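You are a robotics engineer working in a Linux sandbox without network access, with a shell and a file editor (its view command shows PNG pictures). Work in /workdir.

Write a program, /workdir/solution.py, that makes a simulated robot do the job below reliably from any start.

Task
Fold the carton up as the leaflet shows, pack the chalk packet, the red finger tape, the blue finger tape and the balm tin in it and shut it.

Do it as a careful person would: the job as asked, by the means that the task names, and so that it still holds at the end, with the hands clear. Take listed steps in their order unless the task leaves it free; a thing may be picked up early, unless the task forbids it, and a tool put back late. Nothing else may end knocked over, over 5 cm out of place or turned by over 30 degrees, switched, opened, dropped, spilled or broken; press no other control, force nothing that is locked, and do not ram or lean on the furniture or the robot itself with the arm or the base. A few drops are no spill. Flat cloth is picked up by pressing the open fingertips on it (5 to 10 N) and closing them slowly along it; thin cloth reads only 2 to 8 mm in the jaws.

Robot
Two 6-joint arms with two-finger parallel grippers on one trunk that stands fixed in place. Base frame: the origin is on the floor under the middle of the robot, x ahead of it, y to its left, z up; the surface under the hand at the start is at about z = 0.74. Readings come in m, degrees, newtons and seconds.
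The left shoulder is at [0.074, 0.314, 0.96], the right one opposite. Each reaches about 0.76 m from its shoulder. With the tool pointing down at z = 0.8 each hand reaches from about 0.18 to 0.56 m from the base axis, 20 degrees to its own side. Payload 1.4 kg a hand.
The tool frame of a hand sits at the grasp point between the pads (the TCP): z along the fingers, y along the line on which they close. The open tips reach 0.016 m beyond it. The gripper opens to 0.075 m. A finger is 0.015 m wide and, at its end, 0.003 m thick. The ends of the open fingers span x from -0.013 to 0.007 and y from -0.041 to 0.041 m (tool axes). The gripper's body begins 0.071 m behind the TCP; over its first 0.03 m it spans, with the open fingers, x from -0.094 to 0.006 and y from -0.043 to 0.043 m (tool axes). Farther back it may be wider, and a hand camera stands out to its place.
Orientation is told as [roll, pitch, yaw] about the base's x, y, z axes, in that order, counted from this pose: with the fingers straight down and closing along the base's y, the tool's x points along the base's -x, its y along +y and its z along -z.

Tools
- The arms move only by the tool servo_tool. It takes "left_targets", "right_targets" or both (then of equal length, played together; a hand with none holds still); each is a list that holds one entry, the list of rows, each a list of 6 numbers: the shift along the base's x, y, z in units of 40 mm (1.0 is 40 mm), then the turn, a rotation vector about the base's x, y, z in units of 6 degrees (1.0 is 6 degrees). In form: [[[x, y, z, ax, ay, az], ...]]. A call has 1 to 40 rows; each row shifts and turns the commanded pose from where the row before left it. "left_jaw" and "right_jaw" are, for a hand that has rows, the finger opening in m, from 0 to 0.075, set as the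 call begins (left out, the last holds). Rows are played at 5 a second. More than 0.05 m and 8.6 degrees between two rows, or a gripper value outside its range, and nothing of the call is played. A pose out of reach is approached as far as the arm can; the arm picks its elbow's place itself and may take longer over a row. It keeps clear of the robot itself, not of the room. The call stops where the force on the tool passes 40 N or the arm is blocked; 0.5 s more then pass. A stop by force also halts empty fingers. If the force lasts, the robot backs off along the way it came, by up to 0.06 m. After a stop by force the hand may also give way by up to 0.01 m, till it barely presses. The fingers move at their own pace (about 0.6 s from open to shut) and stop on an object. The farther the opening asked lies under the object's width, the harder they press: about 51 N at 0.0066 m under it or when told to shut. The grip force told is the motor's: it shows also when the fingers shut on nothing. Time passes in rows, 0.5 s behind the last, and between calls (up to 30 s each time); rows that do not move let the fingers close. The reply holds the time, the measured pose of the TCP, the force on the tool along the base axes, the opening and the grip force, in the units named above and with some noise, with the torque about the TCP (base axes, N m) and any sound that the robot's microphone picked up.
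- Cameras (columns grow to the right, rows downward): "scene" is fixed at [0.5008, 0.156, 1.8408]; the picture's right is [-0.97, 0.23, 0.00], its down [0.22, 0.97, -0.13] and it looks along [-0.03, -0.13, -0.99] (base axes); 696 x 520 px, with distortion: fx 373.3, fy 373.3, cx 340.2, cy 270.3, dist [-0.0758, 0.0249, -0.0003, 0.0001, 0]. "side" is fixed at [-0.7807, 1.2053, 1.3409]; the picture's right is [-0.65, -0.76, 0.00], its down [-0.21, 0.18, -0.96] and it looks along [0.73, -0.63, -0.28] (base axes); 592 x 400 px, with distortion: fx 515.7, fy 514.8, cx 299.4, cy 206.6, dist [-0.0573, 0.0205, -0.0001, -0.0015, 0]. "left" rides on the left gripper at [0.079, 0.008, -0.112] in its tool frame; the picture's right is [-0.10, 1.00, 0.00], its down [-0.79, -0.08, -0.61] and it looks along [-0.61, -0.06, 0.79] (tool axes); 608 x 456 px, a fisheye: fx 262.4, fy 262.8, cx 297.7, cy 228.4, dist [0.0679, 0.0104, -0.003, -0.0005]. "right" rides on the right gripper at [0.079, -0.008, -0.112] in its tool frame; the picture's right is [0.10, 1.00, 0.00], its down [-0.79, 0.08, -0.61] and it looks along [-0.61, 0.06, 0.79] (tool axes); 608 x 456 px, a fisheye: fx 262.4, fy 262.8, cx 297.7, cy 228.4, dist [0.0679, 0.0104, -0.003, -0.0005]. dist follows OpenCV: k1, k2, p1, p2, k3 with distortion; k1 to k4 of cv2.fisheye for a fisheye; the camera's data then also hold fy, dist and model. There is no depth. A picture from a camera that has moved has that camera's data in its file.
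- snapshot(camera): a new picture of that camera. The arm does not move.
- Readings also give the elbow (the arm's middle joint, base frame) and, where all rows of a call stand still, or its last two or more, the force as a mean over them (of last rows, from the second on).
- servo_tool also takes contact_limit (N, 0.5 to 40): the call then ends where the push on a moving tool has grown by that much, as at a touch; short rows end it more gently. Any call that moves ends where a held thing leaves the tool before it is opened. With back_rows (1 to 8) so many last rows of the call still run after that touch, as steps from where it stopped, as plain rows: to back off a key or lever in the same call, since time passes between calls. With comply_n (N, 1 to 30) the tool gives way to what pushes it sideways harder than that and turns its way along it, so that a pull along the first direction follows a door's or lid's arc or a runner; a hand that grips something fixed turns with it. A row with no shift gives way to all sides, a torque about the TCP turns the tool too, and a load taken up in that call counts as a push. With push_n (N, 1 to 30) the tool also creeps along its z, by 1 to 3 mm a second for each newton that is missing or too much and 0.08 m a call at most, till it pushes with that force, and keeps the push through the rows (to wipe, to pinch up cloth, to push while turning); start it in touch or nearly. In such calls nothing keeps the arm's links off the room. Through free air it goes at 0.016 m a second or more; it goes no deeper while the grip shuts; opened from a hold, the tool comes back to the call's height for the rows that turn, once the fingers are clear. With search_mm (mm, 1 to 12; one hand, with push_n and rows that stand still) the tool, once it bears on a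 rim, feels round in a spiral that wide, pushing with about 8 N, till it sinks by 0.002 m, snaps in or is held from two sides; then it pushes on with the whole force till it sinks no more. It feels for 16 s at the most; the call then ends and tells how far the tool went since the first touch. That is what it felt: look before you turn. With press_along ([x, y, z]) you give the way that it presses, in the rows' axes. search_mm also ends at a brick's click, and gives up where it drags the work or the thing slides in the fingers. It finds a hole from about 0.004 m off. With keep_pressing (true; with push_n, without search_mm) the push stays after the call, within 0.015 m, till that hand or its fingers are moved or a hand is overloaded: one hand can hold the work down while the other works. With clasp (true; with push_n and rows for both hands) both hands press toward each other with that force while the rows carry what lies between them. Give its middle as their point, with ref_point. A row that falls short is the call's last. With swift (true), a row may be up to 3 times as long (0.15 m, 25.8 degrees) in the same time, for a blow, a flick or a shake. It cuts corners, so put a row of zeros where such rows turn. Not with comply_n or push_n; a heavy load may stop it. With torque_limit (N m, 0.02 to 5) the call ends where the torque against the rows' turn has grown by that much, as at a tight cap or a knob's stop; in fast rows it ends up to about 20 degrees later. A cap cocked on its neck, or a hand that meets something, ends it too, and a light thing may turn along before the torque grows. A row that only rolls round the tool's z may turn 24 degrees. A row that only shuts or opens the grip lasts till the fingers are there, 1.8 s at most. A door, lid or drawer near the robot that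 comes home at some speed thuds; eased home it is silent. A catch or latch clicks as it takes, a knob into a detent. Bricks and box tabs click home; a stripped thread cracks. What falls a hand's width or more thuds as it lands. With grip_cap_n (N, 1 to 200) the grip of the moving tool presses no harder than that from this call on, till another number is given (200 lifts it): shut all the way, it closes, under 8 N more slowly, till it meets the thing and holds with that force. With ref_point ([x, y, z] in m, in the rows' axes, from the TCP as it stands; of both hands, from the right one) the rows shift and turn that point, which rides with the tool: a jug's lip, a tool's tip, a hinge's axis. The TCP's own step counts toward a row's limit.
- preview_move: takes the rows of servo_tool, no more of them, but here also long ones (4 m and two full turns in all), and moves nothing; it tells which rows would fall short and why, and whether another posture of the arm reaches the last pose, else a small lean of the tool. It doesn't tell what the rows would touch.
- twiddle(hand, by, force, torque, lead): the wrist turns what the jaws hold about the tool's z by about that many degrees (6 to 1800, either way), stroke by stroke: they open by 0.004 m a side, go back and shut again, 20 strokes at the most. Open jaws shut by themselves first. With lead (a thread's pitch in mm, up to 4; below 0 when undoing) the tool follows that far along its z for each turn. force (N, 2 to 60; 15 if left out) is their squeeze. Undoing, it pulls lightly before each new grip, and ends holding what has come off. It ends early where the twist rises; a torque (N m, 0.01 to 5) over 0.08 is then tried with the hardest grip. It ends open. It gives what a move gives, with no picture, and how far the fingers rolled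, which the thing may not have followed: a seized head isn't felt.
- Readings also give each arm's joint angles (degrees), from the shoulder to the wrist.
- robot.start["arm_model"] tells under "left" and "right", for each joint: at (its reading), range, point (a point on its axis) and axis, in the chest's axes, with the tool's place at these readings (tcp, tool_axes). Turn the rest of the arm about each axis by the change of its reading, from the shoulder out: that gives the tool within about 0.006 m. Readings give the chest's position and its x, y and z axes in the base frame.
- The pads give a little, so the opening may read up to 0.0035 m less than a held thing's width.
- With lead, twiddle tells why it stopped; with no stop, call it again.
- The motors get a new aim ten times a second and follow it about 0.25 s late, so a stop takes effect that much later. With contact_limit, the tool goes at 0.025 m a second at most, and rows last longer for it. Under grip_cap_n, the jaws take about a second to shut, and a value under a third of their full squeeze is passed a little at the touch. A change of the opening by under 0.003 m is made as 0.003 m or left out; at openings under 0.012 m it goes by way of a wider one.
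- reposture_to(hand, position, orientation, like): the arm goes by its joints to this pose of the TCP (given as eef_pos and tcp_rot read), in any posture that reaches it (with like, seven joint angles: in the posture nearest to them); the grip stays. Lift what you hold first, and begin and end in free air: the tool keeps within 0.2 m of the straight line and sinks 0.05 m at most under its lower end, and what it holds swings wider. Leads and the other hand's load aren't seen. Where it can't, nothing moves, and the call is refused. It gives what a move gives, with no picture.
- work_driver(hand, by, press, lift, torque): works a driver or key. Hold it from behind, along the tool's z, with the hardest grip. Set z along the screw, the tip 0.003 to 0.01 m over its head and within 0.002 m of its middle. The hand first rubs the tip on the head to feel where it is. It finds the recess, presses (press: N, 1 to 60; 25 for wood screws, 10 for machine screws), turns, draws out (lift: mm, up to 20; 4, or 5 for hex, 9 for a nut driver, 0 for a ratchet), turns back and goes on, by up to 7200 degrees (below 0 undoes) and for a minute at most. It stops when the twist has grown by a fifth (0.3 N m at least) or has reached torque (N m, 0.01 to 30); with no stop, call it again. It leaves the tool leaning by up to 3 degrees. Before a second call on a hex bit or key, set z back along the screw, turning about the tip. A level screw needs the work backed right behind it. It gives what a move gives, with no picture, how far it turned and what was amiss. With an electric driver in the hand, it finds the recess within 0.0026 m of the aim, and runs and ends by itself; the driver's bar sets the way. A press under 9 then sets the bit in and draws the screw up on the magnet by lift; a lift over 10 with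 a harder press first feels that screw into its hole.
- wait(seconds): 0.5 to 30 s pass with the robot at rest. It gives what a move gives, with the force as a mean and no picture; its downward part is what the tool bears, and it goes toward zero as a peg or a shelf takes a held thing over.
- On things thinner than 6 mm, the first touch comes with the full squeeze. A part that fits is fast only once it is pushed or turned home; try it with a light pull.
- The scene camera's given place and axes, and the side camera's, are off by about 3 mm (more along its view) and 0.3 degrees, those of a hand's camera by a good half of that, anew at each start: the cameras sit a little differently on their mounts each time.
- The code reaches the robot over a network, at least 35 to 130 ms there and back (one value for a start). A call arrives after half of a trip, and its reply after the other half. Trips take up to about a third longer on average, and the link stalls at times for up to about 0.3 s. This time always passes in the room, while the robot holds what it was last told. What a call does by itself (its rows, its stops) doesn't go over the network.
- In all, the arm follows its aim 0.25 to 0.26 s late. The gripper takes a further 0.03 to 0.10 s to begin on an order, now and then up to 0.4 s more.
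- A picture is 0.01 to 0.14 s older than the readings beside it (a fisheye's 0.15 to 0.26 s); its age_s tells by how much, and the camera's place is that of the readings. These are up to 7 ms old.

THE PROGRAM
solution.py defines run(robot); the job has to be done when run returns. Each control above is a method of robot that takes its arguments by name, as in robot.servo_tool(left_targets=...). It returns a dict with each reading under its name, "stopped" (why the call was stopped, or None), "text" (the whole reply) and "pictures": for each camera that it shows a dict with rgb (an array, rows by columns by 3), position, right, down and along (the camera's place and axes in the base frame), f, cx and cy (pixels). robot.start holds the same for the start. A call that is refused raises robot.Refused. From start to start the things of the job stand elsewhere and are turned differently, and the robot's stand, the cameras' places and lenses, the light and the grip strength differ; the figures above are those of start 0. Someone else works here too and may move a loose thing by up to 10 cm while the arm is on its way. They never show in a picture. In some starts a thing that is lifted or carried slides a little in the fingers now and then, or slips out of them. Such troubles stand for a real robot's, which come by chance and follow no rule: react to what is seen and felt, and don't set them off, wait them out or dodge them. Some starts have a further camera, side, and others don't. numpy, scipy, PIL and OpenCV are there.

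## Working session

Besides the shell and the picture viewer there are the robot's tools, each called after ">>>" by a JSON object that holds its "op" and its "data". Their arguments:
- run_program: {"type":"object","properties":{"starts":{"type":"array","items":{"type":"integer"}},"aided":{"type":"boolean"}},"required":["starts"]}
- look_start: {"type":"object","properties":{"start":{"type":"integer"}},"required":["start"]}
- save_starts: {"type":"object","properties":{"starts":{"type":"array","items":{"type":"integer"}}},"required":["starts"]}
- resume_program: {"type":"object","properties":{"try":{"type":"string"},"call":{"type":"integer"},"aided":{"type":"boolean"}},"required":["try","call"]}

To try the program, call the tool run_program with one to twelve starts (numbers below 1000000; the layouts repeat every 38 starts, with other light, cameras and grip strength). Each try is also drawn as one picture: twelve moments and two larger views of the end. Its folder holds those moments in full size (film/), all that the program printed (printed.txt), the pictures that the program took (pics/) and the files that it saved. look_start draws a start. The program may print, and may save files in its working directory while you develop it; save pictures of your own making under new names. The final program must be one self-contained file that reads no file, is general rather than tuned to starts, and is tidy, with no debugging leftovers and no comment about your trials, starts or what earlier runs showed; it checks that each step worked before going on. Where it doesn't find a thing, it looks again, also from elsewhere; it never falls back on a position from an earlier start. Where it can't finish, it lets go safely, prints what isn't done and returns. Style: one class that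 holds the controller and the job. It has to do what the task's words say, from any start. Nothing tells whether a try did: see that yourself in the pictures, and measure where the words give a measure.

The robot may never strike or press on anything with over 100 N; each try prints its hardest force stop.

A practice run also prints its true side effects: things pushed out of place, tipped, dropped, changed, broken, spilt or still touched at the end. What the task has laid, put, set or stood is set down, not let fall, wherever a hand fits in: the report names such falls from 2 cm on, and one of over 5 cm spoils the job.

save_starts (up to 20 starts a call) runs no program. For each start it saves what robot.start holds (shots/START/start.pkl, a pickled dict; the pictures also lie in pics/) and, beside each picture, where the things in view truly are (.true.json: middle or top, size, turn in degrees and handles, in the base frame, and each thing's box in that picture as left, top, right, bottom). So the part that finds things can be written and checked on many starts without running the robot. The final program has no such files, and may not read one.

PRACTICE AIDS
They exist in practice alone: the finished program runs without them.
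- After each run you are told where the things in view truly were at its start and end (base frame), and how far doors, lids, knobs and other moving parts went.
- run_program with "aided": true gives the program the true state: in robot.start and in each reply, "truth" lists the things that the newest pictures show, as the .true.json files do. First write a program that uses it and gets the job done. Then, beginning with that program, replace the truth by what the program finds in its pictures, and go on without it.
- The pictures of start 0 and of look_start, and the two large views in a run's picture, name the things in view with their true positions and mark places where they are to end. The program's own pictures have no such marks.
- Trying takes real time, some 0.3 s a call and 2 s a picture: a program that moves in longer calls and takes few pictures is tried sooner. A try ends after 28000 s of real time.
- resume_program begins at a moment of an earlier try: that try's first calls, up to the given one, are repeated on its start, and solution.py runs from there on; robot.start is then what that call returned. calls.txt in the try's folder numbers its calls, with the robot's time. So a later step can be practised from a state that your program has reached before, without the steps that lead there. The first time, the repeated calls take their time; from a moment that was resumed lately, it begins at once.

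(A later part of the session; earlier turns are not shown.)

```bash
cd /workdir && cat src/c_arm.py
```

```text
    # ------------------------------------------------------------------ the arms

    def make_arm(self, hand):
        start = self.robot.start
        model = start["arm_model"][hand]
        origin, chest = np.array(start["chest position"]), np.array(start["chest axes"]).T
        return SimpleNamespace(
            zero=np.radians(model["at"])[JOINTS], limits=np.radians(model["range"])[JOINTS],
            points=np.array(model["point"])[JOINTS] @ chest.T + origin,
            axes=np.array([unit(chest @ model["axis"][j]) for j in JOINTS]),
            tcp=chest @ model["tcp"] + origin, turn=square(chest @ np.array(model["tool_axes"]).T),
            error=np.zeros(len(ARM_ERROR)), droop=np.zeros(6), post=None, press=26)

    def chain(self, hand, q):
        """By the told model: TCP, tool axes, Jacobian, and the joints' places and axes."""
        arm = self.arms[hand]
        turn, shift, points, axes = np.eye(3), np.zeros(3), [], []
        for point, axis, step in zip(arm.points, arm.axes, spin(arm.axes * (q - arm.zero)[:, None])):
            points.append(turn @ point + shift)
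            axes.append(turn @ axis)
            shift = shift + turn @ (point - step @ point)
            turn = turn @ step
        tcp, points, axes = turn @ arm.tcp + shift, np.array(points), np.array(axes)
        return tcp, turn @ arm.turn, np.vstack([np.cross(axes, tcp - points).T, axes.T]), points, axes

    def true_pose(self, hand, q, error=None):
        """Where the tool truly is when the joints read q."""
        e = self.arms[hand].error if error is None else error
        tcp, turn, _, points, axes = self.chain(hand, q)
        centres = np.vstack([(points[1:4] + points[2:5]) / 2, points[4], tcp + turn @ [-0.044, 0, -0.1]])
        mass = np.cumsum(LINK_MASS[::-1])[::-1]
        moment = np.cumsum((centres * LINK_MASS[:, None])[::-1], 0)[::-1] - mass[:, None] * points[1:]
        weight = (axes[1:] * np.cross(moment, -9.81 * UP)).sum(1)[:4] - [9, 5, 0.5, 0]
        tcp, turn, _, points, _ = self.chain(hand, q + e[:6] + np.r_[0, e[6:10] * weight, 0])
        tcp = tcp + e[15:17] @ (points[2:4] - points[1:3])
        tilt = spin(np.r_[e[13:15], 0])
        return points[0] + tilt @ (tcp - points[0]) + e[10:13] - self.arms[hand].bias @ e[:6], tilt @ turn

    def elbow(self, hand, q):
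        """The elbow's bend as it is read, or as it truly is if that is less."""
        arm = self.arms[hand]
        shoulder, joint, wrist = self.chain(hand, q + arm.error[:6])[3][1:4]
        upper, fore = np.linalg.norm([joint - shoulder, wrist - joint], axis=1)
        spans = np.linalg.norm([wrist - shoulder, wrist - shoulder - arm.bias @ arm.error[:6]], axis=1)
        read, true = np.arccos(np.clip((spans ** 2 - upper ** 2 - fore ** 2) / (2 * upper * fore), -1, 1))
        return q[2] + min(0, true - read)

    def solve(self, hand, tcp, turn, q):
        """The joint readings near q that truly give this pose, or None if it is out of reach."""
        limits = self.arms[hand].limits
        for _ in range(50):
            here, axes = self.true_pose(hand, q)
            miss = np.r_[tcp - here, 0.2 * between(axes, turn)]
            if np.linalg.norm(miss) < 2e-4:
                return q
            jacobian = self.chain(hand, q)[2] * np.repeat([1, 0.2], 3)[:, None]
            step = np.linalg.solve(jacobian.T @ jacobian + 1e-5 * np.eye(6), jacobian.T @ miss)
            q = np.clip(q + step * min(1, 0.4 / np.abs(step).max()), limits[:, 0] + 0.05, limits[:, 1] - 0.05)
        return None

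    def posture(self, hand, way):
        """The usual, elbow-up joint angles for a point of a path, or None."""
        foot = self.arms[hand].points[0]
        heading = np.arctan2(way.at[1] - foot[1], way.at[0] - foot[0])
        first = self.arms[hand].axes[0, 2] * heading
        return self.solve(hand, way.at - way.turn @ way.spot, way.turn,
                          np.r_[first, np.radians([30, 100, 30, 90, 0])])

    def clear_of_room(self, way):
        """Whether the hand keeps off the wall and off the leaflet, which leans back from its foot."""
        points = hull(way)
        shadow = points[:, :2] - (points[:, 2:] - TABLE) * X[:2]
        return (points[:, 1].min() > self.wall + 0.005
                and np.linalg.norm(shadow[:, None] - self.leaflet[:, :2], axis=2).min(initial=1) > 0.004)

    def hindrance(self, hand, ways, elbow=40):
        """What keeps the arm from following the ways in comfort: "reach", "body", or None."""
        arm, q, rows = self.arms[hand], self.posture(hand, ways[0]), []
        tcp, turn = self.chain(hand, arm.command)[:2]
        for way in ways:
            q = None if q is None else self.solve(hand, way.at - way.turn @ way.spot, way.turn, q)
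            if q is None or self.elbow(hand, q) < np.radians(elbow) or not self.clear_of_room(way):
                return "reach"
            command = q + way.force @ self.lever(hand, q, way.spot) * (1 / STIFFNESS + FLEX)
            if np.minimum(command - arm.limits[:, 0], arm.limits[:, 1] - command).min() < np.radians(4):
                return "reach"
            to, axes = self.chain(hand, command)[:2]
            to = to - CHEST_MARGIN * X * (to[0] < 0.35)
            if (to + GRIPPER_CORNERS @ axes.T)[:, 0].min() < CHEST_FRONT:
                return "body"
            rows.append(np.r_[(to - tcp) / 0.04, np.degrees(between(turn, axes)) / 6].tolist())
            tcp, turn = to, axes
        text = self.call("preview_move", **{hand + "_targets": [rows]})["text"]
        return None if "would fall" not in text else "body" if "robot's body" in text else "reach"

    def choose(self, hand, plans, elbow=40):
        """The first of the plans (each a list of ways) that suits the arm."""
        hindrances = []
        for ways in plans:
            hindrances.append(self.hindrance(hand, ways, elbow))
            if not hindrances[-1]:
                return ways
        raise OutOfReach(hand, "body" in hindrances)

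    def joints(self, hand):
        """The joint readings, sharpened by the finer reading of the tool's pose."""
        q = np.radians(self.now[hand + "_joint angles"])[JOINTS]
        tcp, turn, jacobian, _, _ = self.chain(hand, q)
        read = Rotation.from_euler("xyz", self.now[hand + "_tcp_rot"], degrees=True).as_matrix() @ DOWN
        miss = np.r_[self.now[hand + "_eef_pos"] - tcp, between(turn, read)]
        return q + np.clip(0.5 * np.linalg.lstsq(jacobian, miss, rcond=1e-2)[0], -0.002, 0.002)

    def load(self, hand):
        """The joint torques that go into pushing on something."""
        arm = self.arms[hand]
        return STIFFNESS * (arm.command - self.joints(hand) - FRICTION * arm.heading - arm.droop)

    def pose(self, hand):
        return self.true_pose(hand, self.joints(hand) - FLEX * self.load(hand))

    def place_of(self, hand, spot=TIP):
        tcp, turn = self.pose(hand)
        return tcp + turn @ spot

    def lever(self, hand, q, spot):
        """The Jacobian of a spot of the tool."""
        _, turn, jacobian, _, _ = self.chain(hand, q + self.arms[hand].error[:6])
        return jacobian[:3] + np.cross(jacobian[3:].T, turn @ spot).T

    def push(self, hand, spot=TIP):
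        """The force with which the spot pushes, told mostly by the joints with least friction."""
        weight = 1 / (FRICTION * STIFFNESS)
        lever = self.lever(hand, self.joints(hand), spot)
        return np.linalg.lstsq(lever.T * weight[:, None], self.load(hand) * weight, rcond=None)[0]

    def aim(self, hand, spot=TIP):
        """The last point of the hand's path."""
        tcp, turn = self.true_pose(hand, self.arms[hand].goal)
        return Way(tcp + turn @ spot, turn, self.arms[hand].force, spot)

    def width(self, hand):
        return self.now[hand + "_width"]

    def call(self, control, **arguments):
        try:
            reply = getattr(self.robot, control)(**arguments)
        except self.robot.Refused as refusal:
            raise Fault(f"{control} was refused: {refusal}") from refusal
        if "left_eef_pos" in reply:
            self.now = reply
        self.clicks += sum(heard.count("click") for heard in re.findall(r"heard:.*", reply["text"]))
        return reply

    def take_over(self, hand):
        """Plan on from where the arm reads, as the robot does after a stop."""
        arm = self.arms[hand]
        arm.goal = arm.command = self.joints(hand)
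        arm.heading, arm.force, arm.spot, arm.post = np.zeros(6), np.zeros(3), TIP, None

    def line(self, hand, ways, step, degrees):
        """Rows (joints, force, spot) along straight lines through the ways; joints bridge what is out of reach."""
        q, last = self.arms[hand].goal, self.aim(hand, ways[0].spot)
        rows, skipped = [np.r_[q, last.force, last.spot]], 0
        for way in ways:
            turn = between(last.turn, way.turn)
            count = int(np.ceil(max(np.linalg.norm(way.at - last.at) / step, 1e-3,
                                    np.degrees(np.linalg.norm(turn)) / degrees,
                                    np.linalg.norm(way.force - last.force) / 3)))
            for part in np.arange(1, count + 1) / count:
                at, force, spot = (last[k] + part * (way[k] - last[k]) for k in (0, 2, 3))
                axes = spin(turn * part) @ last.turn
                q = (self.posture(hand, Way(at, axes, spot=spot)) if skipped
                     else self.solve(hand, at - axes @ spot, axes, rows[-1][:6]))
                if q is not None and self.elbow(hand, q) > STRAIGHT_ELBOW:
                    rows += list(np.linspace(rows[-1], np.r_[q, force, spot], skipped + 2)[1:])
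                    skipped = 0
                elif part < 1:
                    skipped += 1
                else:
                    raise Fault(f"the {hand} hand cannot reach {at.round(3)}")
            last = way
        return rows[1:]

    def move(self, paths, step=0.02, degrees=5, jaws=None, cap=None):
        """Move one hand or both along their ways, by at most `step` and `degrees` a row."""
        self.play({hand: self.line(hand, [ways] if isinstance(ways, Way) else ways, step, degrees)
                   for hand, ways in paths.items()}, jaws, cap)

    def grip(self, hand, opening, cap=None, rows=5):
        arm = self.arms[hand]
        self.play({hand: [np.r_[arm.goal, arm.force, arm.spot]] * rows}, {hand: opening}, cap, ease=False)

    def play(self, plans, jaws=None, cap=None, ease=True):
        """Play planned rows; the command leads them by what friction, droop and the push will take."""
        commands, ends = {}, {}
        longest = max(len(plan) for plan in plans.values())
        beat = np.arange(longest + 3 if ease and longest > 1 else longest)
        pace = np.minimum(1, np.minimum((beat + 1) / 2.5, (len(beat) - beat) / 4)) if ease else np.ones(longest)
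        for hand, plan in plans.items():
            arm = self.arms[hand]
            plan = np.array([np.r_[arm.goal, arm.force, arm.spot]] + list(plan))
            along = np.cumsum(pace) / pace.sum() * (len(plan) - 1)
            plan = np.stack([np.interp(along, np.arange(len(plan)), column) for column in plan.T], 1)
            goal, heading, commands[hand] = arm.goal, arm.heading, []
            for q, force, spot in zip(plan[:, :6], plan[:, 6:9], plan[:, 9:]):
                heading, goal = np.clip(heading + (q - goal) / np.radians(0.15), -1, 1), q
                command = (q + FRICTION * heading + arm.droop
                           + force @ self.lever(hand, q, spot) * (1 / STIFFNESS + FLEX))
                commands[hand].append(np.clip(command, arm.limits[:, 0] + 0.02, arm.limits[:, 1] - 0.02))
            ends[hand] = dict(goal=goal, heading=heading, force=force, spot=spot, post=None)
        extras = {hand + "_jaw": float(np.clip(opening, 0, JAW)) for hand, opening in (jaws or {}).items()}
        self.send(commands, dict(extras, grip_cap_n=cap) if cap else extras)
        for hand, end in ends.items():
            vars(self.arms[hand]).update(end)

    def rows(self, hand, commands):
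        """The rows of servo_tool that lead through these commanded joint angles."""
        poses = [self.chain(hand, q)[:2] for q in [self.arms[hand].command, *commands]]
        return np.array([np.r_[(b[0] - a[0]) / 0.04, np.degrees(between(a[1], b[1])) / 6]
                         for a, b in zip(poses, poses[1:])])

    def send(self, commands, extras):
        """Send commanded joint angles to the robot, as many at a time as it takes."""
        hands, stops = list(commands), 0
        todo = np.array(list(commands.values()))
        while todo.shape[1]:
            rows = np.array([self.rows(hand, part) for hand, part in zip(hands, todo)])
            size = np.maximum(np.linalg.norm(rows[..., :3], axis=2) / 1.2, np.linalg.norm(rows[..., 3:], axis=2) / 1.4)
            split = size.max(0).astype(int) + 1
            count = np.searchsorted(np.cumsum(split), 40, side="right")
            rows = np.repeat(rows[:, :count] / split[:count, None], split[:count], axis=1)
            order = {hand + "_targets": [part.tolist()] for hand, part in zip(hands, rows)}
            if np.abs(rows).max() > 1e-6 and "would fall" in self.call("preview_move", **order)["text"]:
                raise Fault("a move would fall short")
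            stopped = self.call("servo_tool", **order, **extras)["stopped"]
            if not stopped:
                for hand, part in zip(hands, todo):
                    self.arms[hand].command = part[count - 1]
                todo = todo[:, count:]
                continue
            # A stop halts both arms where they are. Carry on from there if card has only slid between the
            # fingers, or if an arm that hangs askew counts as blocked although it has arrived.
            self.lost |= set(HANDS)
            stops += 1
            where = re.search(r"row (\d+) \((\w+) hand", stopped)
            if not where or stops > 4 or not re.search("held thing left|blocked", stopped):
                raise Stopped(stopped)
            todo = todo[:, np.searchsorted(np.cumsum(split), int(where[1])):]
            todo = np.array([todo[hands.index(hand)] if hand in hands else
                             np.tile(self.arms[hand].command, (todo.shape[1], 1)) for hand in HANDS])
            hands = list(HANDS)
            if "blocked" in stopped:
                if abs(todo[hands.index(where[2]), 0] - self.joints(where[2])).max() > 4 * DEGREE:
                    raise Stopped(stopped)
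                todo[hands.index(where[2]), 0] = self.joints(where[2])
            for hand in HANDS:
                self.arms[hand].command = self.joints(hand)

    def find_command(self, hand):
        """After a stop, tell the robot anew, in free air, which pose the hand is commanded to."""
        tcp, turn = self.chain(hand, self.arms[hand].command)[:2]
        angles = Rotation.from_matrix(turn @ DOWN.T).as_euler("xyz", degrees=True)
        self.call("reposture_to", hand=hand, position=tcp.tolist(), orientation=angles.tolist(),
                  like=list(self.now[hand + "_joint angles"]))
        self.lost.discard(hand)

    def lead(self, hand, steps, force, most, slack=0.006):
        """Push something along the steps, (way, direction), with whatever force it turns out to take."""
        for way, direction in steps:
            for _ in range(4):
                self.move({hand: way._replace(force=way.force + force * direction)}, step=0.01)
                lag = (way.at - self.place_of(hand, way.spot)) @ direction
                give = (direction @ self.lever(hand, self.arms[hand].goal, way.spot)) ** 2 @ (1 / STIFFNESS + FLEX)
                spent, force = force == most, np.clip(force + 0.7 * lag / give, 0, most)
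                if lag < slack or spent:
                    break
        return force
```

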